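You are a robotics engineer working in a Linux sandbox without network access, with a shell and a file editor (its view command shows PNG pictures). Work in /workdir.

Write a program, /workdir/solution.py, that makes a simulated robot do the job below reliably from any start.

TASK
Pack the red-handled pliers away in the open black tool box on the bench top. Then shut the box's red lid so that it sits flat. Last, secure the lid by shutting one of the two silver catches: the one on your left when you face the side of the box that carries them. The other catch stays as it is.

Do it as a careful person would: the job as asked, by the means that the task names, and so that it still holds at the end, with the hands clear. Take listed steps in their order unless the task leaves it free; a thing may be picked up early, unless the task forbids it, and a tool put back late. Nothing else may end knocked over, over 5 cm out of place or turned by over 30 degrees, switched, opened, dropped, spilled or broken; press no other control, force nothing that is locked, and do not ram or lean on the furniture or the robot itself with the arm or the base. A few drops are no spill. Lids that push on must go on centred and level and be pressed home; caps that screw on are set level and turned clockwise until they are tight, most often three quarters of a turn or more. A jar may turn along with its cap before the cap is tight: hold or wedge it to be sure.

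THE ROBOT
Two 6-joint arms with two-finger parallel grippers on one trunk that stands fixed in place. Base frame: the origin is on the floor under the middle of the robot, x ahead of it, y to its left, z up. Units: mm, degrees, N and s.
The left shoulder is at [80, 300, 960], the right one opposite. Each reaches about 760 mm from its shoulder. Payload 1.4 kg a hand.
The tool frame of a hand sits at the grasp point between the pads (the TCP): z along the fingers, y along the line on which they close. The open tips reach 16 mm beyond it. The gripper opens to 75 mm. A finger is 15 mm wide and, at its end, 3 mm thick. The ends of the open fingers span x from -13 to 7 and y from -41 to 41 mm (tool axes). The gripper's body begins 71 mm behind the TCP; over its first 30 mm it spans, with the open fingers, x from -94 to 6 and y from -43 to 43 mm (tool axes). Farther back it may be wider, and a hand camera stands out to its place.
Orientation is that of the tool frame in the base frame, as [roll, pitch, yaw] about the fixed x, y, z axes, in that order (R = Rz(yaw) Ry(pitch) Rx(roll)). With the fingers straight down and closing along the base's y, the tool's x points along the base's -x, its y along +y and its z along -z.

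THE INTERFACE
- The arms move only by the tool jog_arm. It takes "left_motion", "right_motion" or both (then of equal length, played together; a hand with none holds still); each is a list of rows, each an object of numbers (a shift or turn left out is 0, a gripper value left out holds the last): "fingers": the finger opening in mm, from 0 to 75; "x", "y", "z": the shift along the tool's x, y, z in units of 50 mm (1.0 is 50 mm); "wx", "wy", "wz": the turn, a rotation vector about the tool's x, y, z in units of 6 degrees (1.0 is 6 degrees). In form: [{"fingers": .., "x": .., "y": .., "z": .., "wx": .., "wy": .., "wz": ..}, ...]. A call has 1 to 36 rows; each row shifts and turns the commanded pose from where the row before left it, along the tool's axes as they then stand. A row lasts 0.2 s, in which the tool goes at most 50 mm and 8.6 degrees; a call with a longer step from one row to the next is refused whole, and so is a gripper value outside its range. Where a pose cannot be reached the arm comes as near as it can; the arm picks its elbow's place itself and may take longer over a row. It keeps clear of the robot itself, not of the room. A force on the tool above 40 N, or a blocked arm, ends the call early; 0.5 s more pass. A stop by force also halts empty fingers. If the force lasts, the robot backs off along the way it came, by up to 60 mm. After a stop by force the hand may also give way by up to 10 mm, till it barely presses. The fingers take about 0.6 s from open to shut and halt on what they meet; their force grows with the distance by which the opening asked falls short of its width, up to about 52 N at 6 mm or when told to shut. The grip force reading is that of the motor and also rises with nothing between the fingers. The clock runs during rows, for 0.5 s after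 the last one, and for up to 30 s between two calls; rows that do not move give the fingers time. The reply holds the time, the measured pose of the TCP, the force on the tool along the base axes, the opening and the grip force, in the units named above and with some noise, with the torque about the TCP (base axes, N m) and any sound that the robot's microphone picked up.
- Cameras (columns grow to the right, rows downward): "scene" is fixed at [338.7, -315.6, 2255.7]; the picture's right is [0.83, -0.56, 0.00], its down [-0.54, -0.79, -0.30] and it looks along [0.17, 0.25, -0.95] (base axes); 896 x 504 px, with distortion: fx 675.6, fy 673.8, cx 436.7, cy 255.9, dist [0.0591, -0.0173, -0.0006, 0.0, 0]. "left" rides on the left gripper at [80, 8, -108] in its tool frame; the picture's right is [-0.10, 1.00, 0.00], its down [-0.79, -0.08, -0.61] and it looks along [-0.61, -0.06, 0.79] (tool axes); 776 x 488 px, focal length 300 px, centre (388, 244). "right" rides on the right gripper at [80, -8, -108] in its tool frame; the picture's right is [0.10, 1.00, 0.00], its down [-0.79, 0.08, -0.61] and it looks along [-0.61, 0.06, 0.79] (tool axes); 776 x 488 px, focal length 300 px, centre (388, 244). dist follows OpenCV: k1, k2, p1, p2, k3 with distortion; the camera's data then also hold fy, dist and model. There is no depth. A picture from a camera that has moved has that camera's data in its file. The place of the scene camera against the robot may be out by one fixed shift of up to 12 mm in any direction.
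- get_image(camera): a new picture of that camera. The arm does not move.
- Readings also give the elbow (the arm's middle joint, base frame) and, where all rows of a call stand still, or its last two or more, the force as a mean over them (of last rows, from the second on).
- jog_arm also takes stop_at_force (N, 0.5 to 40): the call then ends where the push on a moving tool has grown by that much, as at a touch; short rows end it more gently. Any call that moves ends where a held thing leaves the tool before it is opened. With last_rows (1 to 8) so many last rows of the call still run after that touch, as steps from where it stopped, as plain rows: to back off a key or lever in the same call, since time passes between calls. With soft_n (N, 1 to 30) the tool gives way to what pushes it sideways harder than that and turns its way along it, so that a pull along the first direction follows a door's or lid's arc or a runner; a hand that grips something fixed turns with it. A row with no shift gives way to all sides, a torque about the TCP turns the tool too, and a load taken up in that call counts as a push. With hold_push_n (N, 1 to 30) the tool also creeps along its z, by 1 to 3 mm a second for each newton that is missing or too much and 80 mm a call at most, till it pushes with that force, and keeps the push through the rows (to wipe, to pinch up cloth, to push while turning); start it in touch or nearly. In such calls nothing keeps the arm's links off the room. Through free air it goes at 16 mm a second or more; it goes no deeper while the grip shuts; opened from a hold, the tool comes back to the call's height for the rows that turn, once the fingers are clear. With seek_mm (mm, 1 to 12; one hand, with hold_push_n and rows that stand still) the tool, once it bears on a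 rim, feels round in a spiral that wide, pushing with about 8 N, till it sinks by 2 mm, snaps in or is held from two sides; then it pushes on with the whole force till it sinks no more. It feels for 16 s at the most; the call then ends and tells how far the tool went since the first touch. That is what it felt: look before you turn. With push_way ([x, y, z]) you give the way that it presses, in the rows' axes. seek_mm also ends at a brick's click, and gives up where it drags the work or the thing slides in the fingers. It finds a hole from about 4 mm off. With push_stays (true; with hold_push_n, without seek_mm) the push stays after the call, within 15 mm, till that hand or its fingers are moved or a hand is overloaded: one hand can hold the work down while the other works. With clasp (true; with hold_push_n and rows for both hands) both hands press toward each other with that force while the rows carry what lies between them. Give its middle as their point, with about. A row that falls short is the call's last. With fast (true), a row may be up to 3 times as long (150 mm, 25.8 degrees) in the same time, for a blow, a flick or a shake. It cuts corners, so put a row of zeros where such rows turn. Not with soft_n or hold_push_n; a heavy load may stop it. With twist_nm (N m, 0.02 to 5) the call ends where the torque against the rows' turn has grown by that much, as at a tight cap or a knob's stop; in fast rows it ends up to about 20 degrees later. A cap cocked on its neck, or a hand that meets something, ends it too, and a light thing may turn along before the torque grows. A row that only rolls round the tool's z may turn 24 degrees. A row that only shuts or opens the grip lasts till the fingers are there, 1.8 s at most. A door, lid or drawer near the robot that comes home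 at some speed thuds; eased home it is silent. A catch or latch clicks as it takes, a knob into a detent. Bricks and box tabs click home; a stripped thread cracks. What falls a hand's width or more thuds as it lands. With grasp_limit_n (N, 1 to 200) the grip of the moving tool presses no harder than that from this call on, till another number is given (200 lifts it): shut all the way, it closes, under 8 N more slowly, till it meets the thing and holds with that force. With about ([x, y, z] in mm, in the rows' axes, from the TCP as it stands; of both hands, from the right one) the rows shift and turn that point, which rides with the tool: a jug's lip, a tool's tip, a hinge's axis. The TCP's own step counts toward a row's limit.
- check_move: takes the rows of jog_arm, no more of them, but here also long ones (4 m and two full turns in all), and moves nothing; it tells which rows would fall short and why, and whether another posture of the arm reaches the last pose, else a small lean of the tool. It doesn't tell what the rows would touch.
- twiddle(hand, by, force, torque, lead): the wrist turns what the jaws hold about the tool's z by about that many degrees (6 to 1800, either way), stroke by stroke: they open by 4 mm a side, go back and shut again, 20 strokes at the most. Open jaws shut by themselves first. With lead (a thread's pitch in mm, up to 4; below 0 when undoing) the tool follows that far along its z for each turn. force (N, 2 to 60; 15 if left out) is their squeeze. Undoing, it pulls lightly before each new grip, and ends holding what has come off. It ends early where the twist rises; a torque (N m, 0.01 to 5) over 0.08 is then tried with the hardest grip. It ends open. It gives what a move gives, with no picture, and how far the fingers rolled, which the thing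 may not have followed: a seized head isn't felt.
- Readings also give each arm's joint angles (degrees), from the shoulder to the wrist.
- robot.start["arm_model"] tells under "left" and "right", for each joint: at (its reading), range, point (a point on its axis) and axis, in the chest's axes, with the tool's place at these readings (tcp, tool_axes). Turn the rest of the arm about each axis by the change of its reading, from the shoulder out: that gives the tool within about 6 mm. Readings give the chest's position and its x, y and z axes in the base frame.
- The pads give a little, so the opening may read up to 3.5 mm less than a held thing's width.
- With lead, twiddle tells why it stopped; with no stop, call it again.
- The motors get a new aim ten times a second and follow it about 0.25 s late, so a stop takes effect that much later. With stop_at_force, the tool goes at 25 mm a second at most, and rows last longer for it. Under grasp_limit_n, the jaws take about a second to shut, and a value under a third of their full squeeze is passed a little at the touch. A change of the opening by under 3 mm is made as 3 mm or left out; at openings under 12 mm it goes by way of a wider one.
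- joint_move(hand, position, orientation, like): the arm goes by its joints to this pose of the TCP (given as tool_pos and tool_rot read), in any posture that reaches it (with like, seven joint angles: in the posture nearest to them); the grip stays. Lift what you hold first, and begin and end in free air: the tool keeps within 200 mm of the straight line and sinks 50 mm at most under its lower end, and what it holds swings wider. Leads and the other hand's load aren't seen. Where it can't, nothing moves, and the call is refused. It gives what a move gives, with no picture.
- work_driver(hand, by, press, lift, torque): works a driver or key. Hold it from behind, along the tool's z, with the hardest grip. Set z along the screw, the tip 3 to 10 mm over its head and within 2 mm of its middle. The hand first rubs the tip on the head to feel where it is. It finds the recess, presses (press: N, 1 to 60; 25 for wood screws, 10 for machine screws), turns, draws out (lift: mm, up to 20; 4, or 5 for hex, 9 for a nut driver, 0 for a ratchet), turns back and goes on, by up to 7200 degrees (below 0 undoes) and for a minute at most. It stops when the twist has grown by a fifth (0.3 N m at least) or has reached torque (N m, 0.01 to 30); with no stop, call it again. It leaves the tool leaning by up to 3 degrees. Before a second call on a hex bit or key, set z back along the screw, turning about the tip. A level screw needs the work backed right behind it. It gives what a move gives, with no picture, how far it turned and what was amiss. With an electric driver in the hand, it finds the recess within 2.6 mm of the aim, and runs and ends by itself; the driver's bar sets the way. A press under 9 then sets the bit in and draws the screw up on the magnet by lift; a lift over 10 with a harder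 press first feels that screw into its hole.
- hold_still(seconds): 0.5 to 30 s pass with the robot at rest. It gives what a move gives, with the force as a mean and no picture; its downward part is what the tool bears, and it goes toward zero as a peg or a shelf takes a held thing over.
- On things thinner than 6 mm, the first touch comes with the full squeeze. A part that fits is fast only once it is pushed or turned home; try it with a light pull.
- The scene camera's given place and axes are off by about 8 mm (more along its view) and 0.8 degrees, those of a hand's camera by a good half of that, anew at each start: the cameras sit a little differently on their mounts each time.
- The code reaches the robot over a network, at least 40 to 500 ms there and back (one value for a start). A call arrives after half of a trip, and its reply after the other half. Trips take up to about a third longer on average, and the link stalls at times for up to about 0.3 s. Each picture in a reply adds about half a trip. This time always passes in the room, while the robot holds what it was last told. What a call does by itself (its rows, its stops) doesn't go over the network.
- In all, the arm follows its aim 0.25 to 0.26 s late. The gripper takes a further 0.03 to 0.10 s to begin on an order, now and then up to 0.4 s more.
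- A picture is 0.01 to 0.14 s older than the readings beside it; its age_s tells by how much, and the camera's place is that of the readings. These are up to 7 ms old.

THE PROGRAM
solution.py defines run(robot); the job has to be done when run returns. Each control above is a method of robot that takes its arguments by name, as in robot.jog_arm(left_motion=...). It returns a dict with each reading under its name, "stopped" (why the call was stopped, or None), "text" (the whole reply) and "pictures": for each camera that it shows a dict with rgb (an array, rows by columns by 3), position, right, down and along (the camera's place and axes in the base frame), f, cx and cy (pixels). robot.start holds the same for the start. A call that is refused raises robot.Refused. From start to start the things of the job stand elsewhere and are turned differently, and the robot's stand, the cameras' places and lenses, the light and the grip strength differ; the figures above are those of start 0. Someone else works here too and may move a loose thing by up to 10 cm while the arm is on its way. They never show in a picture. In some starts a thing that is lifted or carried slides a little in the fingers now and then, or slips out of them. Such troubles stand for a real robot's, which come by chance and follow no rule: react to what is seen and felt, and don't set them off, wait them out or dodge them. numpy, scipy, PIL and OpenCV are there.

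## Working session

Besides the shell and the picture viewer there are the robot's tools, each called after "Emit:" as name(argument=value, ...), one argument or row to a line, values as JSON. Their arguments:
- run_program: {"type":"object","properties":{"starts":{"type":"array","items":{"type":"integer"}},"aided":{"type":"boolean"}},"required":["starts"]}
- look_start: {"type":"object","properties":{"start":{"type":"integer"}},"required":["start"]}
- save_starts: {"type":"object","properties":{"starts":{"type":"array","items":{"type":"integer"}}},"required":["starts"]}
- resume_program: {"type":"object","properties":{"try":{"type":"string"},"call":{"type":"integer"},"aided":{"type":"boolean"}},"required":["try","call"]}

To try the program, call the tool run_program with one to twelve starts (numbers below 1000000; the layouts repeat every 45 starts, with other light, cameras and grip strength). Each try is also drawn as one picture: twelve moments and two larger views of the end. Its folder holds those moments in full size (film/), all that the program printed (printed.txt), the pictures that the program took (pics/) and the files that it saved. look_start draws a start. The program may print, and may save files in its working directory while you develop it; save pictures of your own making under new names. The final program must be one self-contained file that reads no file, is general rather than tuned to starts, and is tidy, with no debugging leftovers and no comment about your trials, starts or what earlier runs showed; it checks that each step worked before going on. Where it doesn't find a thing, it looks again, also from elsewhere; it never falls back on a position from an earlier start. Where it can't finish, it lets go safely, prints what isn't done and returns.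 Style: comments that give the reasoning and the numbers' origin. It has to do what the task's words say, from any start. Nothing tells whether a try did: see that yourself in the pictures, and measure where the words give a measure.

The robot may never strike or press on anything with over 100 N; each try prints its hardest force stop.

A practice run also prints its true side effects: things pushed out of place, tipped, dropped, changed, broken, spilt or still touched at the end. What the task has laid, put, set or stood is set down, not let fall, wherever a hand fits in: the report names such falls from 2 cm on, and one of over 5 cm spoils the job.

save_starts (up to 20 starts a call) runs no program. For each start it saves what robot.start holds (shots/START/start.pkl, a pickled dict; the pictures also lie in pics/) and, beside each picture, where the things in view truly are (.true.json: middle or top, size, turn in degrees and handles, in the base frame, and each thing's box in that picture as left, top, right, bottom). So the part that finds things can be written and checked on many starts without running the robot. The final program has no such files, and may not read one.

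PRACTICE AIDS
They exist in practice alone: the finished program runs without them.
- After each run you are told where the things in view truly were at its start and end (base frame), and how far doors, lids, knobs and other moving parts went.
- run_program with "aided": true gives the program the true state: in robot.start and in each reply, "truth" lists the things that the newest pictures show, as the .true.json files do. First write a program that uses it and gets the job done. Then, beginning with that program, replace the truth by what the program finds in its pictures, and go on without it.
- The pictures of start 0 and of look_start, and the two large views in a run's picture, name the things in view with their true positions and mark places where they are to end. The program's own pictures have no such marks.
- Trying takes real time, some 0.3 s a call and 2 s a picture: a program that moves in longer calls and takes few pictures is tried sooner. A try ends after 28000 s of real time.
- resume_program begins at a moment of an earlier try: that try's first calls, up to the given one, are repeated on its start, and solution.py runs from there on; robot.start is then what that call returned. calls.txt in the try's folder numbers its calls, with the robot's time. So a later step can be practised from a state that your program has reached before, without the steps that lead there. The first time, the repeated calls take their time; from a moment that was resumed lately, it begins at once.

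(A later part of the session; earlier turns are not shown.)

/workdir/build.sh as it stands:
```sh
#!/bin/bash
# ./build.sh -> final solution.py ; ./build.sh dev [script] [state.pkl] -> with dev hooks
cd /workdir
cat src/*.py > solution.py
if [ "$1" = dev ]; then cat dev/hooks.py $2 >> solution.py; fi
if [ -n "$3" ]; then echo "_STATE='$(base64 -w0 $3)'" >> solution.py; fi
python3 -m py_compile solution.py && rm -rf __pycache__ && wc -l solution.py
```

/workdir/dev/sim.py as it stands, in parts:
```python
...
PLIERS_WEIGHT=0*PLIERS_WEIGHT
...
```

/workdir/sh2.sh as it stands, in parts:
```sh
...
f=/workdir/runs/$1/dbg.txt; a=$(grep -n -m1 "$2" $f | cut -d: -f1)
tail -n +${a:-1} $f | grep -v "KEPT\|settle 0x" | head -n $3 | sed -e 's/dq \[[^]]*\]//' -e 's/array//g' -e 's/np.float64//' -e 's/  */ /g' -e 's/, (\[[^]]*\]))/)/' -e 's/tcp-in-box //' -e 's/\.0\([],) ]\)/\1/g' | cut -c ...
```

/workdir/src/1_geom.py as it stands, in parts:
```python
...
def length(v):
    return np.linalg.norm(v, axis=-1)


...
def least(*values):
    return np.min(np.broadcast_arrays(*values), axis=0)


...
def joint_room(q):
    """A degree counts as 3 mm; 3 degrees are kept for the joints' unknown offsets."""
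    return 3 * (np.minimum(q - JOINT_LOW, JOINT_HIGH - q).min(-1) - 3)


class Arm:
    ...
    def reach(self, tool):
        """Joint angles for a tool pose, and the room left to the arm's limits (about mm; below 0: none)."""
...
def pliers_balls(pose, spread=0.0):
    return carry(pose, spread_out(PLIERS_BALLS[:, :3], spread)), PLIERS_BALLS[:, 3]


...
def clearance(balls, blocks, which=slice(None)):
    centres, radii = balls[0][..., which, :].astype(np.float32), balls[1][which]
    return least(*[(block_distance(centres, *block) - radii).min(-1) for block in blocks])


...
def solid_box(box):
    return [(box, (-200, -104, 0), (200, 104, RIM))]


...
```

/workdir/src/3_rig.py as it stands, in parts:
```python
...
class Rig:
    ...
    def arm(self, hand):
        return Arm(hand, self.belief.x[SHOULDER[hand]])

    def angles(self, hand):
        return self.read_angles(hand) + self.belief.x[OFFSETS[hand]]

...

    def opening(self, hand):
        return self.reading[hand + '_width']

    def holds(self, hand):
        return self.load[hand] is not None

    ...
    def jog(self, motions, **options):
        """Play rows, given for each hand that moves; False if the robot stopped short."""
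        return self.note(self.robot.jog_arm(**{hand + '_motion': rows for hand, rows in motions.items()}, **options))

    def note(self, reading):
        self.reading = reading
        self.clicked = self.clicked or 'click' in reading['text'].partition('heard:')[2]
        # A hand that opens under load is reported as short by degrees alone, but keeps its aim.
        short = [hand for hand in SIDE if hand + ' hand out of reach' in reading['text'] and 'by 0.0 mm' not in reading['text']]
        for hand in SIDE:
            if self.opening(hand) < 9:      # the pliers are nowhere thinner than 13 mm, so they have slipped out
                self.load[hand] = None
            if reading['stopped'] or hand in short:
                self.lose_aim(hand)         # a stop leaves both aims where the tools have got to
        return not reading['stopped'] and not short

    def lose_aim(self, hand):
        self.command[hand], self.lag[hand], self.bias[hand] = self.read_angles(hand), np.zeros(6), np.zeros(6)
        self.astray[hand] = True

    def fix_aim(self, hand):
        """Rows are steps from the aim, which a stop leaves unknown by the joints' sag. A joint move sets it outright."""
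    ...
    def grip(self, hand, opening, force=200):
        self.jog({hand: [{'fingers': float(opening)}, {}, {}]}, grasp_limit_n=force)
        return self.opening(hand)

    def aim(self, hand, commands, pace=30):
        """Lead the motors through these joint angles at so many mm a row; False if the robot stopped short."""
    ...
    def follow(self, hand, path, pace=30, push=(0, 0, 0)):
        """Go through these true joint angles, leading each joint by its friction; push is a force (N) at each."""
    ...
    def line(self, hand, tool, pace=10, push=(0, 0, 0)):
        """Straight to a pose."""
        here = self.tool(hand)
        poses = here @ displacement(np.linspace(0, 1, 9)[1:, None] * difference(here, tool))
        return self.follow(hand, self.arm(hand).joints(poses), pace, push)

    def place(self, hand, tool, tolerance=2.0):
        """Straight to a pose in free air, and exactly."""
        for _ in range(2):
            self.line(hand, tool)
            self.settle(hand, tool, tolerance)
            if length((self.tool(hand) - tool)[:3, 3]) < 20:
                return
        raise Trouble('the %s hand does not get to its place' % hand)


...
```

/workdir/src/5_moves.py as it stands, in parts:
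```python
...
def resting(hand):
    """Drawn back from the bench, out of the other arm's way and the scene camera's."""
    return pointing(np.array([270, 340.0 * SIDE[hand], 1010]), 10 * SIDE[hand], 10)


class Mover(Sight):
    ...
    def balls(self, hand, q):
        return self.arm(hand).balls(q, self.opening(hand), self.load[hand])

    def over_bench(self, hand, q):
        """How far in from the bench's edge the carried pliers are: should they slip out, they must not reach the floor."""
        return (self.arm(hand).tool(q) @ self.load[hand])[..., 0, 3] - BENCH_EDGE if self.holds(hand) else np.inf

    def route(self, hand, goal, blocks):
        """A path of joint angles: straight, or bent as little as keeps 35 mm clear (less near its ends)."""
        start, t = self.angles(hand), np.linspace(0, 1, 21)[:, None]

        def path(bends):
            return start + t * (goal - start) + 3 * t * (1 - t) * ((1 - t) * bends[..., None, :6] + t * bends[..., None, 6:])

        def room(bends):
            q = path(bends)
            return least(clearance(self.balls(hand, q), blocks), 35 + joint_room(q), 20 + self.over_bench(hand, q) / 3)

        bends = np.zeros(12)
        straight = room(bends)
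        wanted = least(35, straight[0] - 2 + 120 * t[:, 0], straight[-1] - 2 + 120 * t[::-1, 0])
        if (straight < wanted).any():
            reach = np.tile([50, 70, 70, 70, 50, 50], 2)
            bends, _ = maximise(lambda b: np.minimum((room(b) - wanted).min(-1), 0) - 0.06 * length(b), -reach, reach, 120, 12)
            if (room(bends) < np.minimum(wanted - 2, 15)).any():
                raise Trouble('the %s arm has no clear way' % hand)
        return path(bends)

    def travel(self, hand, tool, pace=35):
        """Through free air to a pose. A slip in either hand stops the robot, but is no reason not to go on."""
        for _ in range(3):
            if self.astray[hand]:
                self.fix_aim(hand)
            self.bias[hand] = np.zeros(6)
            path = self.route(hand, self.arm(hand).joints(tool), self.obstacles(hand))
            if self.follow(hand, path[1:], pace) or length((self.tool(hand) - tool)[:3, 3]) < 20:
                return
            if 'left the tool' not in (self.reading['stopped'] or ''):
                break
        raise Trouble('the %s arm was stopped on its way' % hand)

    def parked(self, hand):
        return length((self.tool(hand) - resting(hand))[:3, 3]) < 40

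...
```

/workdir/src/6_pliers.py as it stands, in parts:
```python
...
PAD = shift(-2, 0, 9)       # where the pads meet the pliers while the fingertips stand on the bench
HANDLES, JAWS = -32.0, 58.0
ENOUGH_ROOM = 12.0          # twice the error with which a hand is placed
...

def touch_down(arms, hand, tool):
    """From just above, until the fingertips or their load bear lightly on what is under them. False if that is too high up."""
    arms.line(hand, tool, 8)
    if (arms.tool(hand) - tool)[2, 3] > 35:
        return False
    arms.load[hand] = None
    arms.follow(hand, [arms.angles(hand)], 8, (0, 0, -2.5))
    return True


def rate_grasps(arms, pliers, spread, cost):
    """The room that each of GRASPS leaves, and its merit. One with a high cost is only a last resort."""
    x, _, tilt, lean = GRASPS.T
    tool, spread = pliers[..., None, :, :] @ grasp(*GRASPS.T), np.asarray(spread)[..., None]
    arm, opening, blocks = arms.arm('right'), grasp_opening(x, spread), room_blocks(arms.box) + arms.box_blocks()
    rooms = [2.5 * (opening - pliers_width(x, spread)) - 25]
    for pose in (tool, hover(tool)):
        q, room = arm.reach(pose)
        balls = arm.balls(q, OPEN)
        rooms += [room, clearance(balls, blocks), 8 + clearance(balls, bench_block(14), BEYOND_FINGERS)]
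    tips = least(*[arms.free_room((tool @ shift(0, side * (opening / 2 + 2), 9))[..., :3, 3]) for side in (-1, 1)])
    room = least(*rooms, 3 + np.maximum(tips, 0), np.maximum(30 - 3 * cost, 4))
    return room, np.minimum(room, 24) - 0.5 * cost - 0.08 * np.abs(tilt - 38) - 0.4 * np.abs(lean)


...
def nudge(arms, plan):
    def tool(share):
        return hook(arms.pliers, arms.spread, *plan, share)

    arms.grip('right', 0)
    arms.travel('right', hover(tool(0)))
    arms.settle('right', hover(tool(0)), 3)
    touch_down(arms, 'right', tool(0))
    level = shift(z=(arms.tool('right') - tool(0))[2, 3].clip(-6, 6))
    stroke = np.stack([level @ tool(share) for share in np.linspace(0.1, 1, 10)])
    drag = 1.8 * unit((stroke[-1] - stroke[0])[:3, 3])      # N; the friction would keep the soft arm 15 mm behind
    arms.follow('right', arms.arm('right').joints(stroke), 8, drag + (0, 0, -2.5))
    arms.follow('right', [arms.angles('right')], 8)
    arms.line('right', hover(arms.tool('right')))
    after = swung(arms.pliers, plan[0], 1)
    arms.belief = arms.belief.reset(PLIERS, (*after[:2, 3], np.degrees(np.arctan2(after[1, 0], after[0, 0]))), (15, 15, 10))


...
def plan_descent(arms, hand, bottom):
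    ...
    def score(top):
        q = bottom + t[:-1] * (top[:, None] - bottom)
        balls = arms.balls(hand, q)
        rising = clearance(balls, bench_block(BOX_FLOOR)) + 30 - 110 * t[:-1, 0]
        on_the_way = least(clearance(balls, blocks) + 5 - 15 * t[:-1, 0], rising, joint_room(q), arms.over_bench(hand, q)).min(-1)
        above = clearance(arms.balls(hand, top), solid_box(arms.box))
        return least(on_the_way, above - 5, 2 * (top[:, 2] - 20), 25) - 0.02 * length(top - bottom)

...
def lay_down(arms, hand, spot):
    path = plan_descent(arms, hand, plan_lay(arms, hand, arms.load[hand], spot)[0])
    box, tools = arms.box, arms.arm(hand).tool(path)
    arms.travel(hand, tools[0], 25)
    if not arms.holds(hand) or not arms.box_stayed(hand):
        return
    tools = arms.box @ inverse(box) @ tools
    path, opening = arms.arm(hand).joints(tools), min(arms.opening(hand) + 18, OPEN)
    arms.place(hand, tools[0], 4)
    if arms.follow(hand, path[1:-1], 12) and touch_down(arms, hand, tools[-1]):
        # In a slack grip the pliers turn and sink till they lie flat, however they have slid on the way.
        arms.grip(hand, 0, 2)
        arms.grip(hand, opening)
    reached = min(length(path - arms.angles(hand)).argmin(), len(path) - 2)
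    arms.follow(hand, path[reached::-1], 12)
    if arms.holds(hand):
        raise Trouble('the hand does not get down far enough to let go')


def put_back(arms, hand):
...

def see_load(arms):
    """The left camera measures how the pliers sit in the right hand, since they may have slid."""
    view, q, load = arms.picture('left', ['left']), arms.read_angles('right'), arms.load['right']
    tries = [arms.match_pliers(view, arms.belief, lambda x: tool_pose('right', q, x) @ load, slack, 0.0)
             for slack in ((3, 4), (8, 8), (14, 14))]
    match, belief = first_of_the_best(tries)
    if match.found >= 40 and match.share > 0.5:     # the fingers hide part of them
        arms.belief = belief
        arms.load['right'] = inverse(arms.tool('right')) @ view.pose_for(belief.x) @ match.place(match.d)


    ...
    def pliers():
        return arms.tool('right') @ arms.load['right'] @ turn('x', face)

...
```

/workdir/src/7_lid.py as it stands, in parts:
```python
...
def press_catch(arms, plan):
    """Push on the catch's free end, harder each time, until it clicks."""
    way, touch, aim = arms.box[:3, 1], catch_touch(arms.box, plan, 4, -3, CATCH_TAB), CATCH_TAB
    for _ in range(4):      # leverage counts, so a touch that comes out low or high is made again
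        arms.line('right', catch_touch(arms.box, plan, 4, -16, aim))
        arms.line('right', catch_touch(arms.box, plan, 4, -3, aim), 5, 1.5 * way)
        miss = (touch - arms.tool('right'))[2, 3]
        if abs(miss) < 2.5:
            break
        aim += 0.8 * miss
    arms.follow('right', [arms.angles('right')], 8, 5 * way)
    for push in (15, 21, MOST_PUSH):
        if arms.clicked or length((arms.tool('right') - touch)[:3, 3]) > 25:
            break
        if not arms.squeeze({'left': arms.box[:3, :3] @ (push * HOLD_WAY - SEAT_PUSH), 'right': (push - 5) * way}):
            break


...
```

```bash
cd /workdir && cat > dev/sub.py <<'E'
def sub(p,a,b,n=1):
    p='/workdir/'+p;s=open(p).read();assert s.count(a)==n,(p,a,s.count(a));open(p,'w').write(s.replace(a,b))
def swap(p,start,end,new):
    p='/workdir/'+p;s=open(p).read();a=s.index(start);b=s.index(end,a+1) if end else len(s);open(p,'w').write(s[:a]+new+s[b:])
E
python3 - <<'E'
exec(open('/workdir/dev/sub.py').read())
sub('src/3_rig.py','''        # A hand that opens under load is reported as short by degrees alone, but keeps its aim.
        short = [hand for hand in SIDE if hand + ' hand out of reach' in reading['text'] and 'by 0.0 mm' not in reading['text']]
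''','''        short = [hand for hand in SIDE if hand + ' hand out of reach' in reading['text']]
''')
sub('src/3_rig.py','''        self.jog({hand: [{'fingers': float(opening)}, {}, {}]}, grasp_limit_n=force)
''','''        # A row that does nothing but open the fingers under load turns the aim; one with the slightest shift does not.
        rows = [{'fingers': float(opening), 'z': 0.001}] + [{}] * 5 if opening else [{'fingers': 0.0}, {}, {}]
        self.jog({hand: rows}, grasp_limit_n=force)
''')
sub('src/3_rig.py','''            if length((self.tool(hand) - tool)[:3, 3]) < 20:
                return
        raise''','''            if self.distance(hand, tool) < 20:
                return
            self.fix_aim(hand)
        raise''')
sub('src/3_rig.py','''    def opening(self, hand):
''','''    def distance(self, hand, tool):
        return length((self.tool(hand) - tool)[:3, 3])

    def opening(self, hand):
''')
sub('src/5_moves.py','''            if self.follow(hand, path[1:], pace) or length((self.tool(hand) - tool)[:3, 3]) < 20:
                return
            if 'left the tool' not in (self.reading['stopped'] or ''):
                break
''','''            self.follow(hand, path[1:], pace)
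            if self.distance(hand, tool) < 25:
                return
            if self.reading['stopped'] and 'left the tool' not in self.reading['stopped']:
                break
            self.lose_aim(hand)
''')
sub('src/5_moves.py',"return length((self.tool(hand) - resting(hand))[:3, 3]) < 40","return self.distance(hand, resting(hand)) < 40")
sub('src/7_lid.py',"length((arms.tool('right') - touch)[:3, 3]) > 25","arms.distance('right', touch) > 25")
sub('src/5_moves.py','''    def route(self''','''    def over_box(self, hand, q):
        """How far the carried pliers would be from the box, should they turn down in the fingers by 25 degrees."""
        if not self.holds(hand):
            return np.inf
        tool = self.arm(hand).tool(q)
        centres, radii = pliers_balls(tool @ self.load[hand])
        centres[..., 2] -= 0.42 * length(centres[..., :2] - tool[..., None, :2, 3])
        return clearance((centres, radii), solid_box(self.box))

    def route(self''')
sub('src/5_moves.py','''            return least(clearance(self.balls(hand, q), blocks), 35 + joint_room(q), 20 + self.over_bench(hand, q) / 3)
''','''            return least(clearance(self.balls(hand, q), blocks), 35 + joint_room(q),
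                         20 + self.over_bench(hand, q) / 3, 25 + self.over_box(hand, q))
''')
sub('src/6_pliers.py','''        above = clearance(arms.balls(hand, top), solid_box(arms.box))
        return least(on_the_way, above - 5, 2 * (top[:, 2] - 20), 25)''','''        above = least(clearance(arms.balls(hand, top), solid_box(arms.box)) - 5, arms.over_box(hand, top) + 20)
        return least(on_the_way, above, 2 * (top[:, 2] - 20), 25)''')
swap('src/6_pliers.py','def touch_down','def rate_grasps','''def touch_down(arms, hand, tool):
    """From just above, until the fingertips or their load bear lightly on what is under them."""
    arms.line(hand, tool, 8)
    arms.follow(hand, [arms.angles(hand)], 8, BEARING - PLIERS_WEIGHT * arms.holds(hand))


''')
sub('src/6_pliers.py','''HANDLES, JAWS =''','''BEARING = np.array([0, 0, -2.5])    # N; it takes the soft arm some 20 mm farther down, if nothing is there
HANDLES, JAWS =''')
sub('src/6_pliers.py',"drag + (0, 0, -2.5)","drag + BEARING")
swap('src/6_pliers.py',"    if arms.follow(hand, path[1:-1], 12) and touch_down","    reached =",'''    arms.follow(hand, path[1:-1], 12)
    if arms.holds(hand) and arms.distance(hand, tools[-1]) < RIM - 20:
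        touch_down(arms, hand, tools[-1])
        # In a slack grip the pliers turn and sink till they lie flat, however they have slid on the way.
        arms.grip(hand, 0, 2)
        arms.line(hand, tools[-1], 8, BEARING / 2 - PLIERS_WEIGHT)
        if arms.distance(hand, tools[-1]) < 25:
            arms.load[hand] = None
        arms.grip(hand, 0 if arms.holds(hand) else opening)
''')
sub('src/6_pliers.py','''            see_load(arms)
            arms.travel(''','''            see_load(arms)
            if arms.arm('left').reach(pliers() @ taking)[1] < -5:
                break
            arms.travel(''')
E
sed -n '/^def lay_down/,/^def put_back/p' src/6_pliers.py; sed -n '/^def hand_over/,/^# ---/p' src/6_pliers.py; ./build.sh dev && python3 dev/sim.py 15 11
```

```text
def lay_down(arms, hand, spot):
    path = plan_descent(arms, hand, plan_lay(arms, hand, arms.load[hand], spot)[0])
    box, tools = arms.box, arms.arm(hand).tool(path)
    arms.travel(hand, tools[0], 25)
    if not arms.holds(hand) or not arms.box_stayed(hand):
        return
    tools = arms.box @ inverse(box) @ tools
    path, opening = arms.arm(hand).joints(tools), min(arms.opening(hand) + 18, OPEN)
    arms.place(hand, tools[0], 4)
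    arms.follow(hand, path[1:-1], 12)
    if arms.holds(hand) and arms.distance(hand, tools[-1]) < RIM - 20:
        touch_down(arms, hand, tools[-1])
        # In a slack grip the pliers turn and sink till they lie flat, however they have slid on the way.
        arms.grip(hand, 0, 2)
        arms.line(hand, tools[-1], 8, BEARING / 2 - PLIERS_WEIGHT)
        if arms.distance(hand, tools[-1]) < 25:
            arms.load[hand] = None
        arms.grip(hand, 0 if arms.holds(hand) else opening)
    reached = min(length(path - arms.angles(hand)).argmin(), len(path) - 2)
    arms.follow(hand, path[reached::-1], 12)
    if arms.holds(hand):
        raise Trouble('the hand does not get down far enough to let go')


def put_back(arms, hand):
def hand_over(arms, giver, face, taking):
    """Pass the pliers to the left hand, which first has a look square at that face of them."""
    def pliers():
        return arms.tool('right') @ arms.load['right'] @ turn('x', face)

    arms.grip('left', OPEN)
    arms.travel('right', giver, 25)
    for _ in range(3):
        if arms.holds('right'):
            arms.face('left', *carry(pliers(), [(0, 0, 0), (taking[0, 3], 0, 220)]))
        if arms.holds('right'):
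            see_load(arms)
            if arms.arm('left').reach(pliers() @ taking)[1] < -5:
                break
            arms.travel('left', pliers() @ taking @ shift(z=-70))
        if not arms.holds('right'):
            return
        tool = pliers() @ taking
        arms.place('left', tool @ shift(z=-35), 3)
        arms.line('left', tool, 8)
        if abs(arms.grip('left', 0) - pliers_width(taking[0, 3])) < 6:
            arms.load = {'left': inverse(taking), 'right': None}
            for hand in SIDE:       # the weight passes from one soft arm to the other
                arms.follow(hand, [arms.angles(hand)], 8)
            arms.grip('right', OPEN)
            arms.line('right', arms.tool('right') @ shift(z=-60))
            arms.park('right')
            return
        arms.grip('left', OPEN)
        arms.line('left', tool @ shift(z=-70))
    arms.park('left')
    put_back(arms, 'right')     # they sit badly in that hand, so it takes them afresh


# ---------------------------------------------------------------- packing the pliers
1834 solution.py
15 dry ok 17.2
11 dry ok 21.0
```

```bash
cd /workdir && python3 - <<'E'
exec(open('/workdir/dev/sub.py').read())
sub('src/6_pliers.py','''< RIM - 20:
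        touch_down(arms, hand, tools[-1])
''','''< RIM:
        touch_down(arms, hand, tools[-1])
    if arms.holds(hand) and arms.distance(hand, tools[-1]) < 70:
''')
E
./build.sh dev && python3 dev/sim.py 15
```

```text
1835 solution.py
15 dry ok 15.8
```

Emit:
run_program(
  starts=[60,56,70,45,46,48,49,50,51,52],
  aided=true,
)

```text
start 60: the program ran to its end; ended at 306 s after 98 calls; force stops 0; side effects: pliers on the floor; pliers was dropped, not set down; pliers was let fall 101 cm into its place; picture: runs/042_start60/film.png
truly, at the start (base frame, mm): pliers middle [670.0, -211.0, 868.0], turned -120.0 degrees; tool box top [710.0, -2.0, 863.0], turned 0.0 degrees; tool box lid middle [710.0, 173.0, 1078.0], turned to 105.0 degrees (shut 0.0, open 105.0); tool box left catch middle [598.0, -145.0, 939.0], turned to 90.0 degrees (shut 0.0, open 90.0); rubber mallet middle [650.0, 450.0, 889.0], turned -80.0 degrees; oily hose clamp middle [680.0, -476.0, 866.0], turned 0.0 degrees; oily hose clamp middle [680.0, -606.0, 866.0], turned 0.0 degrees; tool box middle [710.0, -2.0, 921.0], turned 0.0 degrees
truly, at the end (base frame, mm): pliers middle [346.0, -12.0, 8.0], turned -82.0 degrees; tool box top [733.0, 22.0, 863.0], turned 3.0 degrees; tool box lid middle [723.0, 198.0, 1078.0], turned to 105.0 degrees (shut 0.0, open 105.0); tool box left catch middle [630.0, -127.0, 939.0], turned to 90.0 degrees (shut 0.0, open 90.0); rubber mallet middle [650.0, 450.0, 889.0], turned -80.0 degrees; oily hose clamp middle [680.0, -476.0, 866.0], turned 0.0 degrees
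truly, parts that move: tool box lid turns from 0 (shut) to 105 (open) degrees: 105 at the start, 105 to 105 on the way, 105 at the end; tool box left catch turns from 0 (shut) to 90 (open) degrees: 90 at the start, 90 to 90 on the way, 90 at the end; tool box right catch turns from 0 (shut) to 90 (open) degrees: 90 at the start, 90 to 90 on the way, 90 at the end; ultrasonic bath timer knob turns from 0 (shut) to 270 (open) degrees: 0 at the start, 0 to 0 on the way, 0 at the end; ultrasonic bath power button slides from 0 (shut) to 2 (open) mm: -0 at the start, -0 to -0 on the way, -0 at the end
trouble: the hand does not get down far enough to let go
trouble: the hand does not get down far enough to let go
trouble: the left arm was stopped on its way
trouble: the pliers were not found
Not done: packing the pliers, shutting the lid, shutting the left catch; the pliers were not found.

start 56: the program ran to its end; ended at 309 s after 117 calls; force stops 0; side effects: none; picture: runs/042_start56/film.png
truly, at the start (base frame, mm): pliers middle [594.0, -200.0, 868.0], turned -58.0 degrees; tool box top [685.0, 46.0, 863.0], turned 0.0 degrees; tool box lid middle [685.0, 221.0, 1078.0], turned to 105.0 degrees (shut 0.0, open 105.0); tool box left catch middle [573.0, -97.0, 939.0], turned to 90.0 degrees (shut 0.0, open 90.0); rubber mallet middle [650.0, 500.0, 889.0], turned -80.0 degrees; oily hose clamp middle [680.0, -426.0, 866.0], turned 0.0 degrees; tool box middle [685.0, 46.0, 921.0], turned 0.0 degrees; oily hose clamp middle [680.0, -556.0, 866.0], turned 0.0 degrees
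truly, at the end (base frame, mm): tool box lid middle [685.0, 43.0, 1026.0], turned to -0.0 degrees (shut 0.0, open 105.0); tool box left catch middle [573.0, -74.0, 986.0], turned to 0.0 degrees (shut 0.0, open 90.0); rubber mallet middle [650.0, 500.0, 889.0], turned -80.0 degrees; oily hose clamp middle [680.0, -426.0, 866.0], turned 0.0 degrees
truly, parts that move: tool box lid turns from 0 (shut) to 105 (open) degrees: 105 at the start, -0 to 105 on the way, -0 at the end; tool box left catch turns from 0 (shut) to 90 (open) degrees: 90 at the start, -0 to 90 on the way, 0 at the end; tool box right catch turns from 0 (shut) to 90 (open) degrees: 90 at the start, 90 to 90 on the way, 90 at the end

start 70: the program ran to its end; ended at 391 s after 137 calls; force stops 0; side effects: none; picture: runs/042_start70/film.png
truly, at the start (base frame, mm): pliers middle [584.0, -216.0, 868.0], turned 120.0 degrees; tool box top [701.0, 96.0, 863.0], turned 21.0 degrees; tool box lid middle [639.0, 260.0, 1078.0], turned to 105.0 degrees (shut 0.0, open 105.0); tool box left catch middle [646.0, -77.0, 939.0], turned to 90.0 degrees (shut 0.0, open 90.0); rubber mallet middle [600.0, 500.0, 889.0], turned -80.0 degrees; oily hose clamp middle [630.0, -426.0, 866.0], turned 0.0 degrees; oily hose clamp middle [630.0, -556.0, 866.0], turned 0.0 degrees; tool box middle [701.0, 96.0, 921.0], turned 21.0 degrees
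truly, at the end (base frame, mm): tool box lid middle [703.0, 92.0, 1026.0], turned to -0.0 degrees (shut 0.0, open 105.0); tool box left catch middle [639.0, -56.0, 986.0], turned to 0.0 degrees (shut 0.0, open 90.0); rubber mallet middle [600.0, 500.0, 889.0], turned -80.0 degrees; oily hose clamp middle [630.0, -426.0, 866.0], turned 0.0 degrees; oily hose clamp middle [630.0, -556.0, 866.0], turned 0.0 degrees
truly, parts that move: tool box lid turns from 0 (shut) to 105 (open) degrees: 105 at the start, -0 to 105 on the way, -0 at the end; tool box left catch turns from 0 (shut) to 90 (open) degrees: 90 at the start, -0 to 90 on the way, 0 at the end; tool box right catch turns from 0 (shut) to 90 (open) degrees: 90 at the start, 90 to 90 on the way, 90 at the end; ultrasonic bath timer knob turns from 0 (shut) to 270 (open) degrees: 0 at the start, 0 to 0 on the way, 0 at the end

start 45: the program ran to its end; ended at 262 s after 103 calls; force stops 0; side effects: none; picture: runs/042_start45/film.png
truly, at the start (base frame, mm): pliers middle [610.0, -237.0, 868.0], turned -150.0 degrees; tool box top [677.0, -31.0, 863.0], turned 4.0 degrees; tool box lid middle [665.0, 144.0, 1078.0], turned to 105.0 degrees (shut 0.0, open 105.0); tool box left catch middle [575.0, -181.0, 939.0], turned to 90.0 degrees (shut 0.0, open 90.0); rubber mallet middle [600.0, 500.0, 889.0], turned -80.0 degrees; oily hose clamp middle [630.0, -556.0, 866.0], turned 0.0 degrees; tool box middle [677.0, -31.0, 921.0], turned 4.0 degrees; steel angle bracket middle [810.0, 283.0, 885.0], turned -70.0 degrees; tool box right catch middle [799.0, -166.0, 939.0], turned to 90.0 degrees (shut 0.0, open 90.0)
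truly, at the end (base frame, mm): tool box lid middle [678.0, -37.0, 1026.0], turned to -0.0 degrees (shut 0.0, open 105.0); tool box left catch middle [576.0, -162.0, 986.0], turned to 0.0 degrees (shut 0.0, open 90.0); rubber mallet middle [600.0, 500.0, 889.0], turned -80.0 degrees; oily hose clamp middle [630.0, -556.0, 866.0], turned 0.0 degrees
truly, parts that move: tool box lid turns from 0 (shut) to 105 (open) degrees: 105 at the start, -0 to 105 on the way, -0 at the end; tool box left catch turns from 0 (shut) to 90 (open) degrees: 90 at the start, -0 to 90 on the way, 0 at the end; tool box right catch turns from 0 (shut) to 90 (open) degrees: 90 at the start, 90 to 90 on the way, 90 at the end

start 46: the program ran to its end; ended at 344 s after 128 calls; force stops 0; side effects: none; picture: runs/042_start46/film.png
truly, at the start (base frame, mm): pliers middle [684.0, -76.0, 868.0], turned 1.0 degrees; tool box top [708.0, 163.0, 863.0], turned 2.0 degrees; tool box lid middle [701.0, 338.0, 1078.0], turned to 105.0 degrees (shut 0.0, open 105.0); tool box left catch middle [602.0, 15.0, 939.0], turned to 90.0 degrees (shut 0.0, open 90.0); oily hose clamp middle [630.0, -376.0, 866.0], turned 0.0 degrees; oily hose clamp middle [630.0, -506.0, 866.0], turned 0.0 degrees; rubber mallet middle [600.0, 550.0, 889.0], turned -80.0 degrees; tool box middle [708.0, 163.0, 921.0], turned 2.0 degrees
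truly, at the end (base frame, mm): tool box lid middle [708.0, 159.0, 1026.0], turned to -0.0 degrees (shut 0.0, open 105.0); tool box left catch middle [601.0, 38.0, 986.0], turned to 0.0 degrees (shut 0.0, open 90.0); rubber mallet middle [600.0, 550.0, 889.0], turned -80.0 degrees; oily hose clamp middle [630.0, -376.0, 866.0], turned 0.0 degrees; oily hose clamp middle [630.0, -506.0, 866.0], turned 0.0 degrees; greasy bearing middle [550.0, -650.0, 866.0], turned 0.0 degrees
truly, parts that move: tool box lid turns from 0 (shut) to 105 (open) degrees: 105 at the start, -0 to 105 on the way, -0 at the end; tool box left catch turns from 0 (shut) to 90 (open) degrees: 90 at the start, -0 to 90 on the way, 0 at the end; tool box right catch turns from 0 (shut) to 90 (open) degrees: 90 at the start, 90 to 90 on the way, 90 at the end; ultrasonic bath timer knob turns from 0 (shut) to 270 (open) degrees: 0 at the start, 0 to 0 on the way, 0 at the end; ultrasonic bath power button slides from 0 (shut) to 2 (open) mm: -0 at the start, -0 to -0 on the way, -0 at the end; spray bottle trigger turns from 0 (shut) to 20 (open) degrees: -0 at the start, -0 to -0 on the way, -0 at the end

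start 48: the program ran to its end; ended at 201 s after 86 calls; force stops 0; side effects: pliers is still touched; pliers/arm is still touched; picture: runs/042_start48/film.png
truly, at the start (base frame, mm): pliers middle [578.0, -325.0, 868.0], turned 29.0 degrees; tool box top [668.0, 122.0, 863.0], turned -12.0 degrees; tool box lid middle [704.0, 294.0, 1078.0], turned to 105.0 degrees (shut 0.0, open 105.0); tool box left catch middle [529.0, 5.0, 939.0], turned to 90.0 degrees (shut 0.0, open 90.0); oily hose clamp middle [630.0, -476.0, 866.0], turned 0.0 degrees; rubber mallet middle [600.0, 450.0, 889.0], turned -80.0 degrees; oily hose clamp middle [630.0, -606.0, 866.0], turned 0.0 degrees; tool box middle [668.0, 122.0, 921.0], turned -12.0 degrees; tool box right catch middle [748.0, -41.0, 939.0], turned to 90.0 degrees (shut 0.0, open 90.0)
truly, at the end (base frame, mm): pliers middle [628.0, -1.0, 1046.0], turned -123.0 degrees; tool box top [668.0, 121.0, 863.0], turned -12.0 degrees; tool box lid middle [704.0, 293.0, 1078.0], turned to 105.0 degrees (shut 0.0, open 105.0); tool box left catch middle [529.0, 5.0, 939.0], turned to 90.0 degrees (shut 0.0, open 90.0); tool box right catch middle [748.0, -42.0, 939.0], turned to 90.0 degrees (shut 0.0, open 90.0); tool box middle [668.0, 121.0, 921.0], turned -12.0 degrees; oily hose clamp middle [630.0, -476.0, 866.0], turned 0.0 degrees; solenoid valve middle [979.0, 72.0, 891.0], turned -91.0 degrees
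truly, parts that move: tool box lid turns from 0 (shut) to 105 (open) degrees: 105 at the start, 105 to 105 on the way, 105 at the end; tool box left catch turns from 0 (shut) to 90 (open) degrees: 90 at the start, 90 to 90 on the way, 90 at the end; tool box right catch turns from 0 (shut) to 90 (open) degrees: 90 at the start, 90 to 90 on the way, 90 at the end; vice jaw slides from 0 (shut) to 80 (open) mm: -0 at the start, -0 to -0 on the way, -0 at the end; vice screw bar turns from 0 (shut) to 200 (open) degrees: -0 at the start, -0 to -0 on the way, -0 at the end
trouble: the hand does not get down far enough to let go
trouble: the hand does not get down far enough to let go
trouble: the hand does not get down far enough to let go
trouble: the hand does not get down far enough to let go
Not done: packing the pliers, shutting the lid, shutting the left catch; the hand does not get down far enough to let go.
trouble: the left arm was stopped on its way
The left hand still has the pliers, as it found no place to set them down.

start 49: the program ran to its end; ended at 273 s after 106 calls; force stops 0; side effects: none; picture: runs/042_start49/film.png
truly, at the start (base frame, mm): pliers middle [736.0, -249.0, 868.0], turned 96.0 degrees; tool box top [660.0, -19.0, 863.0], turned 0.0 degrees; tool box lid middle [660.0, 156.0, 1078.0], turned to 105.0 degrees (shut 0.0, open 105.0); tool box left catch middle [548.0, -162.0, 939.0], turned to 90.0 degrees (shut 0.0, open 90.0); rubber mallet middle [600.0, 300.0, 889.0], turned -80.0 degrees; vice screw bar middle [415.0, 650.0, 906.0], turned to -0.0 degrees (shut 0.0, open 200.0); vice jaw middle [490.0, 650.0, 930.0], slid to -0.0 (shut 0.0, open 80.0); tool box middle [660.0, -19.0, 921.0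], turned 0.0 degrees; tool box right catch middle [772.0, -162.0, 939.0], turned to 90.0 degrees (shut 0.0, open 90.0); oily hose clamp middle [630.0, -626.0, 866.0], turned 0.0 degrees; steel angle bracket middle [810.0, 301.0, 885.0], turned -70.0 degrees
truly, at the end (base frame, mm): tool box lid middle [660.0, -23.0, 1026.0], turned to -0.0 degrees (shut 0.0, open 105.0); tool box left catch middle [548.0, -140.0, 986.0], turned to 0.0 degrees (shut 0.0, open 90.0); vice screw bar middle [415.0, 650.0, 906.0], turned to -0.0 degrees (shut 0.0, open 200.0); rubber mallet middle [600.0, 300.0, 889.0], turned -80.0 degrees; vice jaw middle [490.0, 650.0, 930.0], slid to -0.0 (shut 0.0, open 80.0)
truly, parts that move: tool box lid turns from 0 (shut) to 105 (open) degrees: 105 at the start, -0 to 105 on the way, -0 at the end; tool box left catch turns from 0 (shut) to 90 (open) degrees: 90 at the start, -0 to 90 on the way, 0 at the end; vice screw bar turns from 0 (shut) to 200 (open) degrees: -0 at the start, -0 to -0 on the way, -0 at the end; vice jaw slides from 0 (shut) to 80 (open) mm: -0 at the start, -0 to -0 on the way, -0 at the end; tool box right catch turns from 0 (shut) to 90 (open) degrees: 90 at the start, 90 to 90 on the way, 90 at the end

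start 50: the program ran to its end; ended at 259 s after 114 calls; force stops 0; side effects: none; picture: runs/042_start50/film.png
truly, at the start (base frame, mm): pliers middle [605.0, -219.0, 868.0], turned 60.0 degrees; tool box top [676.0, 58.0, 863.0], turned -18.0 degrees; tool box lid middle [731.0, 225.0, 1078.0], turned to 105.0 degrees (shut 0.0, open 105.0); tool box left catch middle [525.0, -43.0, 939.0], turned to 90.0 degrees (shut 0.0, open 90.0); oily hose clamp middle [630.0, -376.0, 866.0], turned 0.0 degrees; oily hose clamp middle [630.0, -506.0, 866.0], turned 0.0 degrees; rubber mallet middle [600.0, 550.0, 889.0], turned -80.0 degrees; greasy bearing middle [550.0, -650.0, 866.0], turned 0.0 degrees; tool box right catch middle [737.0, -113.0, 939.0], turned to 90.0 degrees (shut 0.0, open 90.0); greasy bearing middle [550.0, -710.0, 866.0], turned 0.0 degrees; tool box middle [676.0, 58.0, 921.0], turned -18.0 degrees
truly, at the end (base frame, mm): tool box lid middle [675.0, 55.0, 1026.0], turned to -0.0 degrees (shut 0.0, open 105.0); tool box left catch middle [532.0, -20.0, 986.0], turned to 0.0 degrees (shut 0.0, open 90.0); rubber mallet middle [600.0, 550.0, 889.0], turned -80.0 degrees; oily hose clamp middle [630.0, -376.0, 866.0], turned 0.0 degrees; oily hose clamp middle [630.0, -506.0, 866.0], turned 0.0 degrees; greasy bearing middle [550.0, -650.0, 866.0], turned 0.0 degrees
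truly, parts that move: tool box lid turns from 0 (shut) to 105 (open) degrees: 105 at the start, -0 to 105 on the way, -0 at the end; tool box left catch turns from 0 (shut) to 90 (open) degrees: 90 at the start, -0 to 90 on the way, 0 at the end; tool box right catch turns from 0 (shut) to 90 (open) degrees: 90 at the start, 90 to 90 on the way, 90 at the end; ultrasonic bath timer knob turns from 0 (shut) to 270 (open) degrees: 0 at the start, 0 to 0 on the way, 0 at the end

start 51: the program ran to its end; ended at 300 s after 128 calls; force stops 1, the hardest at 40 N; side effects: none; picture: runs/042_start51/film.png
truly, at the start (base frame, mm): pliers middle [634.0, -146.0, 868.0], turned -62.0 degrees; tool box top [720.0, 82.0, 863.0], turned -6.0 degrees; tool box lid middle [738.0, 257.0, 1078.0], turned to 105.0 degrees (shut 0.0, open 105.0); tool box left catch middle [594.0, -49.0, 939.0], turned to 90.0 degrees (shut 0.0, open 90.0); oily hose clamp middle [680.0, -476.0, 866.0], turned 0.0 degrees; rubber mallet middle [650.0, 450.0, 889.0], turned -80.0 degrees; oily hose clamp middle [680.0, -606.0, 866.0], turned 0.0 degrees
truly, at the end (base frame, mm): tool box lid middle [719.0, 79.0, 1026.0], turned to -0.0 degrees (shut 0.0, open 105.0); tool box left catch middle [596.0, -25.0, 986.0], turned to 0.0 degrees (shut 0.0, open 90.0); rubber mallet middle [650.0, 450.0, 889.0], turned -80.0 degrees
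truly, parts that move: tool box lid turns from 0 (shut) to 105 (open) degrees: 105 at the start, -0 to 105 on the way, -0 at the end; tool box left catch turns from 0 (shut) to 90 (open) degrees: 90 at the start, -0 to 90 on the way, 0 at the end; tool box right catch turns from 0 (shut) to 90 (open) degrees: 90 at the start, 90 to 90 on the way, 90 at the end

start 52: the program ran to its end; ended at 328 s after 135 calls; force stops 0; side effects: none; picture: runs/042_start52/film.png
truly, at the start (base frame, mm): pliers middle [759.0, -294.0, 868.0], turned 150.0 degrees; tool box top [717.0, 66.0, 863.0], turned -9.0 degrees; tool box lid middle [746.0, 239.0, 1078.0], turned to 105.0 degrees (shut 0.0, open 105.0); tool box left catch middle [583.0, -57.0, 939.0], turned to 90.0 degrees (shut 0.0, open 90.0); rubber mallet middle [600.0, 400.0, 889.0], turned -80.0 degrees; oily hose clamp middle [630.0, -526.0, 866.0], turned 0.0 degrees; tool box middle [717.0, 66.0, 921.0], turned -9.0 degrees; oily hose clamp middle [630.0, -656.0, 866.0], turned 0.0 degrees; vice screw bar middle [415.0, 750.0, 906.0], turned to -0.0 degrees (shut 0.0, open 200.0)
truly, at the end (base frame, mm): tool box lid middle [716.0, 62.0, 1026.0], turned to -0.0 degrees (shut 0.0, open 105.0); tool box left catch middle [587.0, -34.0, 986.0], turned to 0.0 degrees (shut 0.0, open 90.0); rubber mallet middle [600.0, 400.0, 889.0], turned -80.0 degrees; oily hose clamp middle [630.0, -526.0, 866.0], turned 0.0 degrees; vice screw bar middle [415.0, 750.0, 906.0], turned to -0.0 degrees (shut 0.0, open 200.0)
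truly, parts that move: tool box lid turns from 0 (shut) to 105 (open) degrees: 105 at the start, -0 to 105 on the way, -0 at the end; tool box left catch turns from 0 (shut) to 90 (open) degrees: 90 at the start, -0 to 90 on the way, 0 at the end; vice screw bar turns from 0 (shut) to 200 (open) degrees: -0 at the start, -0 to -0 on the way, -0 at the end; vice jaw slides from 0 (shut) to 80 (open) mm: -0 at the start, -0 to -0 on the way, -0 at the end; tool box right catch turns from 0 (shut) to 90 (open) degrees: 90 at the start, 90 to 90 on the way, 90 at the end; ultrasonic bath timer knob turns from 0 (shut) to 270 (open) degrees: 0 at the start, 0 to 0 on the way, 0 at the end
```

```bash
cd /workdir && f(){ sed -e 's/array//g' -e 's/np.float64//g' -e 's/  */ /g' -e 's/; the commanded pose.*//' | grep -v "KEPT\|settle 0x" | cut -c1-175; }; sed -n '/== pick_up/,$p' runs/042_start60/dbg.txt | f | sed -n '10,85p'
```

```text
 #33 grip right (0,) {} -> 24.8 52.1
 #34 t=105 r to [ 623.5 -286.6 912.2] err [-1.5 -0.2 -3.9] dq [0.1 0.2 0.2 0.2 0.5 0.2] F [3.4, 1.0, -3.6] w 24.8 
 #35 truth pliers@[660, -216, 892]/-119.0/2 x lid=105.0 catch=90.0 ol box@[710, -2, 921]/0.0/0
 plan_lay right 21.4
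== lay_down #35 right 
 plan_lay right 21.4
 #36 t=112 r to [ 689.6 -3.5 1085.3] err [ 3.2 -10.5 2.3] dq [-0.7 0.1 -1.1 1.4 0.6 -0.7] F [1.3, -1.0, 0.8] w 23.9 
 #37 look right False (34, 69, ([-0.1, 0.1, -0.1, 0.2, -0. , -0.1, 0. ])) tries 1 box [702. -11.8 -0.7] tcp-in-box moved [0. 0. 0.] [-0.3 0.4 0.1 3. 1.4 -2.2] [ 0.3 0.1 -0.6]
 #38 look scene True (124, 144, ([ 0.1, 0.3, -0. , 0. , 0.3, -0. , 0. ])) tries 1 box [702.3 -11.7 -0.7] tcp-in-box moved [-0.2 -0.3 0. ]
 #39 t=116 r to [ 689.8 -3.3 1085.3] err [ 2.8 -9.8 0.7] dq [-0.6 0.1 -0.8 1.3 0.7 -0.7] F [0.8, -1.2, -0.2] w 23.9 
 #43 settle 4x err [ 2.1 -4.4 -1. ]
 #44 t=129 r to [692.4 15.6 907.9] err [16.7 13.1 82.3] dq [ 0.9 -3.5 -1.8 -7.1 2.4 -0. ] F [-1.2, -3.2, 7.1] w 23.9 
 #45 t=134 r to [689.3 16.5 882.5] err [ 19.7 18.2 103.2] dq [ 1. -4. -3.9 -6.5 2. -0.1] F [-4.5, -2.7, 7.2] w 23.9 
 #46 t=137 r to [709. 34.7 985.8] err [-3.1 4.6 1.4] dq [ 0.7 0.1 -0.7 0.7 1. -0.1] F [-3.5, -4.8, 3.6] w 23.9 ('push', [0.0, 0.0, -4.0])
 #47 t=142 r to [ 689.8 -3.3 1085.3] err [-10.2 27.9 -10.3] dq [ 2.1 1.2 -0.5 -0.1 -1.4 0. ] F [9.4, 5.6, 0.5] w 23.9 
TROUBLE pack_pliers the hand does not get down far enough to let go
 #48 look scene True (141, 149, ([2.4, 2.8, 0.1, 0.1, 0.2, 1.5, 0. ])) tries 1 box [721.9 9.9 2.4] tcp-in-box moved [-19.4 16.8 0. ]
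 plan_lay right 12.3
== lay_down #48 right 
 plan_lay right 12.3
 #49 t=149 r to [ 550.8 -109.5 1471.3] err [ 4.6 2. -7.3] dq [ 0.1 0.5 -0.2 1. 0.4 -0.1] F [4.6, 2.3, 2.7] w 23.9 
 #50 look right False (0, 0, ([0., 0., 0., 0., 0., 0., 0.])) tries 1 box [721.9 9.9 2.4] tcp-in-box moved [0. 0. 0.] [-0.3 0.4 0.1 3. 1.4 -2.2] [ 0.7 0.2 -0.7]
 #51 look scene True (138, 158, ([0.3, 0.2, 0.1, 0.1, 0.2, 0.2, 0. ])) tries 1 box [722.3 10.1 2.5] tcp-in-box moved [-0.3 0.6 0. ]
 #52 t=153 r to [ 551.3 -109.5 1471.3] err [-3.8 -1.2 2.1] dq [ 0.1 -0.3 -0.6 1.2 0.2 -0.2] F [-2.7, -0.6, -6.5] w 23.9 
 #55 settle 3x err [-0.5 -0.3 -0. ]
 #57 t=171 r to [704.8 25.5 961.9] err [ 7.7 -3.6 33.5] dq [-0.5 -0.6 -3. -0.5 0.3 0. ] F [3.5, 0.8, 1.7] w 23.9 
 #58 t=176 r to [694.1 30.9 883.7] err [ 27.8 -1.3 101. ] dq [-0.8 -3.6 -4.2 -6.2 1.2 0.7] F [1.2, -2.3, 6.6] w 23.9 
 #59 t=178 r to [721.9 29.6 984.6] err [3.1 0.6 1. ] dq [-0. 1.7 -2.9 0.6 0.4 0.7] F [8.8, 3.7, 2.7] w 23.9 ('push', [0.0, 0.0, -4.0])
 #61 t=191 r to [ 551.3 -109.5 1471.3] err [ 3. -0.1 -6.7] dq [-0.2 -0.6 1.9 -0.3 -0.3 -0.3] F [4.5, 3.0, 4.2] w 23.9 
TROUBLE pack_pliers the hand does not get down far enough to let go
 #62 look scene True (133, 161, ([ 0.5, 0.3, -0. , 0.2, 0.1, 0.1, 0. ])) tries 1 box [726. 12.3 2.7] tcp-in-box moved [-3.7 0.8 0. ]
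 plan_lay right 10.6
 plan_lay left 4.5
 plan_lay left 13.9
== hand_over #62 180 
 #63 grip left (75.0,) {} -> 75.1 0.2
 #64 t=200 r to [ 544. -126.5 1083.2] err [-0.6 1.3 -2.3] dq [ 0.2 0.2 0.2 -0.3 0. -0.4] F [0.8, 0.2, 0.1] w 23.9 
 #65 t=206 l to [ 540.3 -33.6 1141.2] err [-1.1 0.8 1.9] dq [ 0. -0.8 1. -0.6 0.1 -0.1] F [-10.0, 6.1, -7.4] w 75.1 
 #66 see_load False 22 84 [2, 18, 22] moved [-0. -0. -0. -0. -0. 0.] pliers at [ 605.7 -105.3 1077.4]
 #67 truth pliers@[547, -37, 1085]/-88.0/94 x lid=105.0 catch=90.0 ol box@[733, 22, 921]/3.0/0
 #68 t=214 l to [ 576.3 -54.6 1083. ] err [ 2.7 7.9 53.7] dq [-0.5 -2. -1.3 -5.2 0.8 0.2] F [-0.2, 2.9, 5.9] w 74.5 
 #69 fix_aim left True
 #70 t=217 l to [ 576.3 -54.6 1083. ] err [ 2.5 7.7 53.9] dq [-0.5 -2. -1.3 -5.4 0.7 0.2] F [0.0, 1.8, 5.9] w 74.5 
 #71 fix_aim left True
 #72 t=220 l to [ 576.3 -54.6 1083. ] err [ 1.9 7.5 52.1] dq [-0.5 -2.1 -1.1 -5.2 0.7 0.3] F [-2.5, 2.9, 5.0] w 74.5 
TROUBLE pack_pliers the left arm was stopped on its way
 #73 t=222 l to [ 578.2 -47.1 1135.2] err [ 0. 0.1 -0.3] dq [-0. -0. 0. 0.1 -0. -0. ] F [-0.3, 1.7, 5.4] w 74.5 
 #74 t=224 l to [ 537.9 -17.7 1132.9] err [ -0.1 -9. -14.1] dq [ 0.7 1.4 -0.8 1.9 -0.5 0.2] F [4.6, -2.0, 1.3] w 74.7 
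 #75 fix_aim left True
 #76 ['left'] STOP/TEXT stopped in row 5 (right hand): the held thing left the tool
 #76 t=228 l to [ 270. 340. 1010.] err [ 210.9 -379.8 44.7] dq [ 41.3 25.4 1.5 -89.3 -11.5 76.3] F [0.3, 0.5, -0.7] w 75.1 
 #77 fix_aim left True
 #78 t=235 l to [ 270. 340. 1010.] err [-1.2 0.2 -0.5] dq [-0.1 -0.1 0.2 0.1 0.1 0.2] F [0.9, -0.5, -1.4] w 75.1 
 #79 fix_aim right True
 #80 t=241 r to [ 270. -340. 1010.] err [-1.7 -0.7 0.3] dq [-0.3 -0.2 0.1 0.3 -0.1 -0.3] F [1.9, 0.0, 0.1] w 0.0 
 #81 look scene True (144, 164, ([-0. , 0. , -0. , 0.2, -0. , -0. , 0. ])) tries 1 box [725.9 12.5 2.6] tcp-in-box moved [ 0. -0.7 0. ]
 #82 t=254 r to [ 606. -275.8 999.6] err [ 2.3 -1.2 -0.1] dq [-0.1 0.1 0. -0.7 0.1 0.1] F [-10.1, 0.7, -3.7] w 0.0 
 #83 look right True (25, 32, ([ 0.4, -0.3, 0.2, 0.2, 0. , -0.1, 0. ])) tries 1 box [725.9 12.3 2.6] tcp-in-box moved [-0.9 1.8 -0.2] [-0.2 0.4 0.1 3.1 1.3 -2.4] [ 0.5 1. -0.8
 #83 pliers False (2, 58) tries 17 [ 665.5 -224.2 238.8] 0 [([346.0, -12.0, 8.0], -82.0)]
 #84 t=261 r to [ 270. -340. 1010.] err [-1.7 0.7 0.4] dq [ 0.1 0. -0.1 0.5 0.1 0.3] F [3.1, 0.5, 2.5] w 0.0 
 #85 look scene True (144, 164, ([-0. , 0. , -0. , 0.2, -0. , 0. , 0. ])) tries 1 box [725.9 12.3 2.6] tcp-in-box moved [ 0.1 -0. 0. ]
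 #85 pliers False (23, 92) tries 9 [ 665.5 -224.2 238.8] 0 [([346.0, -12.0, 8.0], -82.0)]
 #86 t=267 r to [ 602.4 -433.5 974. ] err [0.5 0.3 2.9] dq [ 0. -0.5 0.5 -0.6 -0.1 0.3] F [-8.8, -0.4, -2.0] w 0.0 
 #87 look right False (0, 0, ([0., 0., 0., 0., 0., 0., 0.])) tries 1 box [725.9 12.3 2.6] tcp-in-box moved [0. 0. 0.] [-0.2 0.4 0.1 3.1 1.3 -2.4] [ 0.5 1. -0.8]
 #87 pliers False (4, 84) tries 17 [ 665.5 -224.2 238.8] 0 [([346.0, -12.0, 8.0], -82.0)]
 #88 t=278 r to [ 584.2 -342.1 982.2] err [ 0. 0. -4.5] dq [0. 0.4 0.1 0. 0.2 0.1] F [5.6, -2.0, -0.1] w 0.0 
 #89 look right False (0, 0, ([0., 0., 0., 0., 0., 0., 0.])) tries 1 box [725.9 12.3 2.6] tcp-in-box moved [0. 0. 0.] [-0.2 0.4 0.1 3.1 1.3 -2.4] [ 0.5 1. -0.8]
 #89 pliers False (4, 79) tries 17 [ 665.5 -224.2 238.8] 0 [([346.0, -12.0, 8.0], -82.0)]
 #90 t=284 r to [ 580.9 -165.6 1017.9] err [ 0.3 -1.4 0.8] dq [-0.1 0.1 -0.5 0.4 0.3 -0.1] F [-11.7, -0.3, -4.0] w 0.0 
 #91 look right True (41, 78, ([ 0. , 0.2, -0.3, -0.2, 0.1, 0.1, 0. ])) tries 1 box [725.9 12.5 2.6] tcp-in-box moved [-0.5 -1. 0.7] [-0.3 0.4 0.1 3.1 1.3 -2.4] [-0.1 0.2 -0.5
 #91 pliers False (4, 31) tries 17 [ 665.5 -224.2 238.8] 0 [([346.0, -12.0, 8.0], -82.0)]
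 #92 t=295 r to [ 532.2 -2.5 1081.6] err [0.2 0.2 3.5] dq [-0. -0.2 -0.3 -0.1 -0. 0.1] F [-4.8, -5.6, -3.2] w 0.0 
 #93 look right True (61, 68, ([-0.9, 0.2, -0.3, 0.1, -0.1, 0.1, 0. ])) tries 1 box [725.8 12.4 2.7] tcp-in-box moved [2. 0.1 1.7] [-0.3 0.3 0.1 3.1 1.5 -2.5] [1.2 1.1 0.4]
 #93 pliers False None tries 0 [ 665.6 -224.2 238.9] 0 [([346.0, -12.0, 8.0], -82.0)]
 #94 t=298 r to [ 560.5 -22.6 1078.1] err [-2.1 0.3 2.5] dq [ 0.2 -0.8 1. -0.3 0.1 -0.3] F [-5.4, -5.8, -3.8] w 0.0 
 #95 look right True (30, 42, ([ 0.8, 0.5, 0.1, -0.3, 0.4, -0.4, 0. ])) tries 1 box [725.8 12.4 2.7] tcp-in-box moved [-0.7 -0.6 -0.3] [-0.3 0.3 0.1 3.1 1.4 -2.5] [ 0.9 0.4 -0
```

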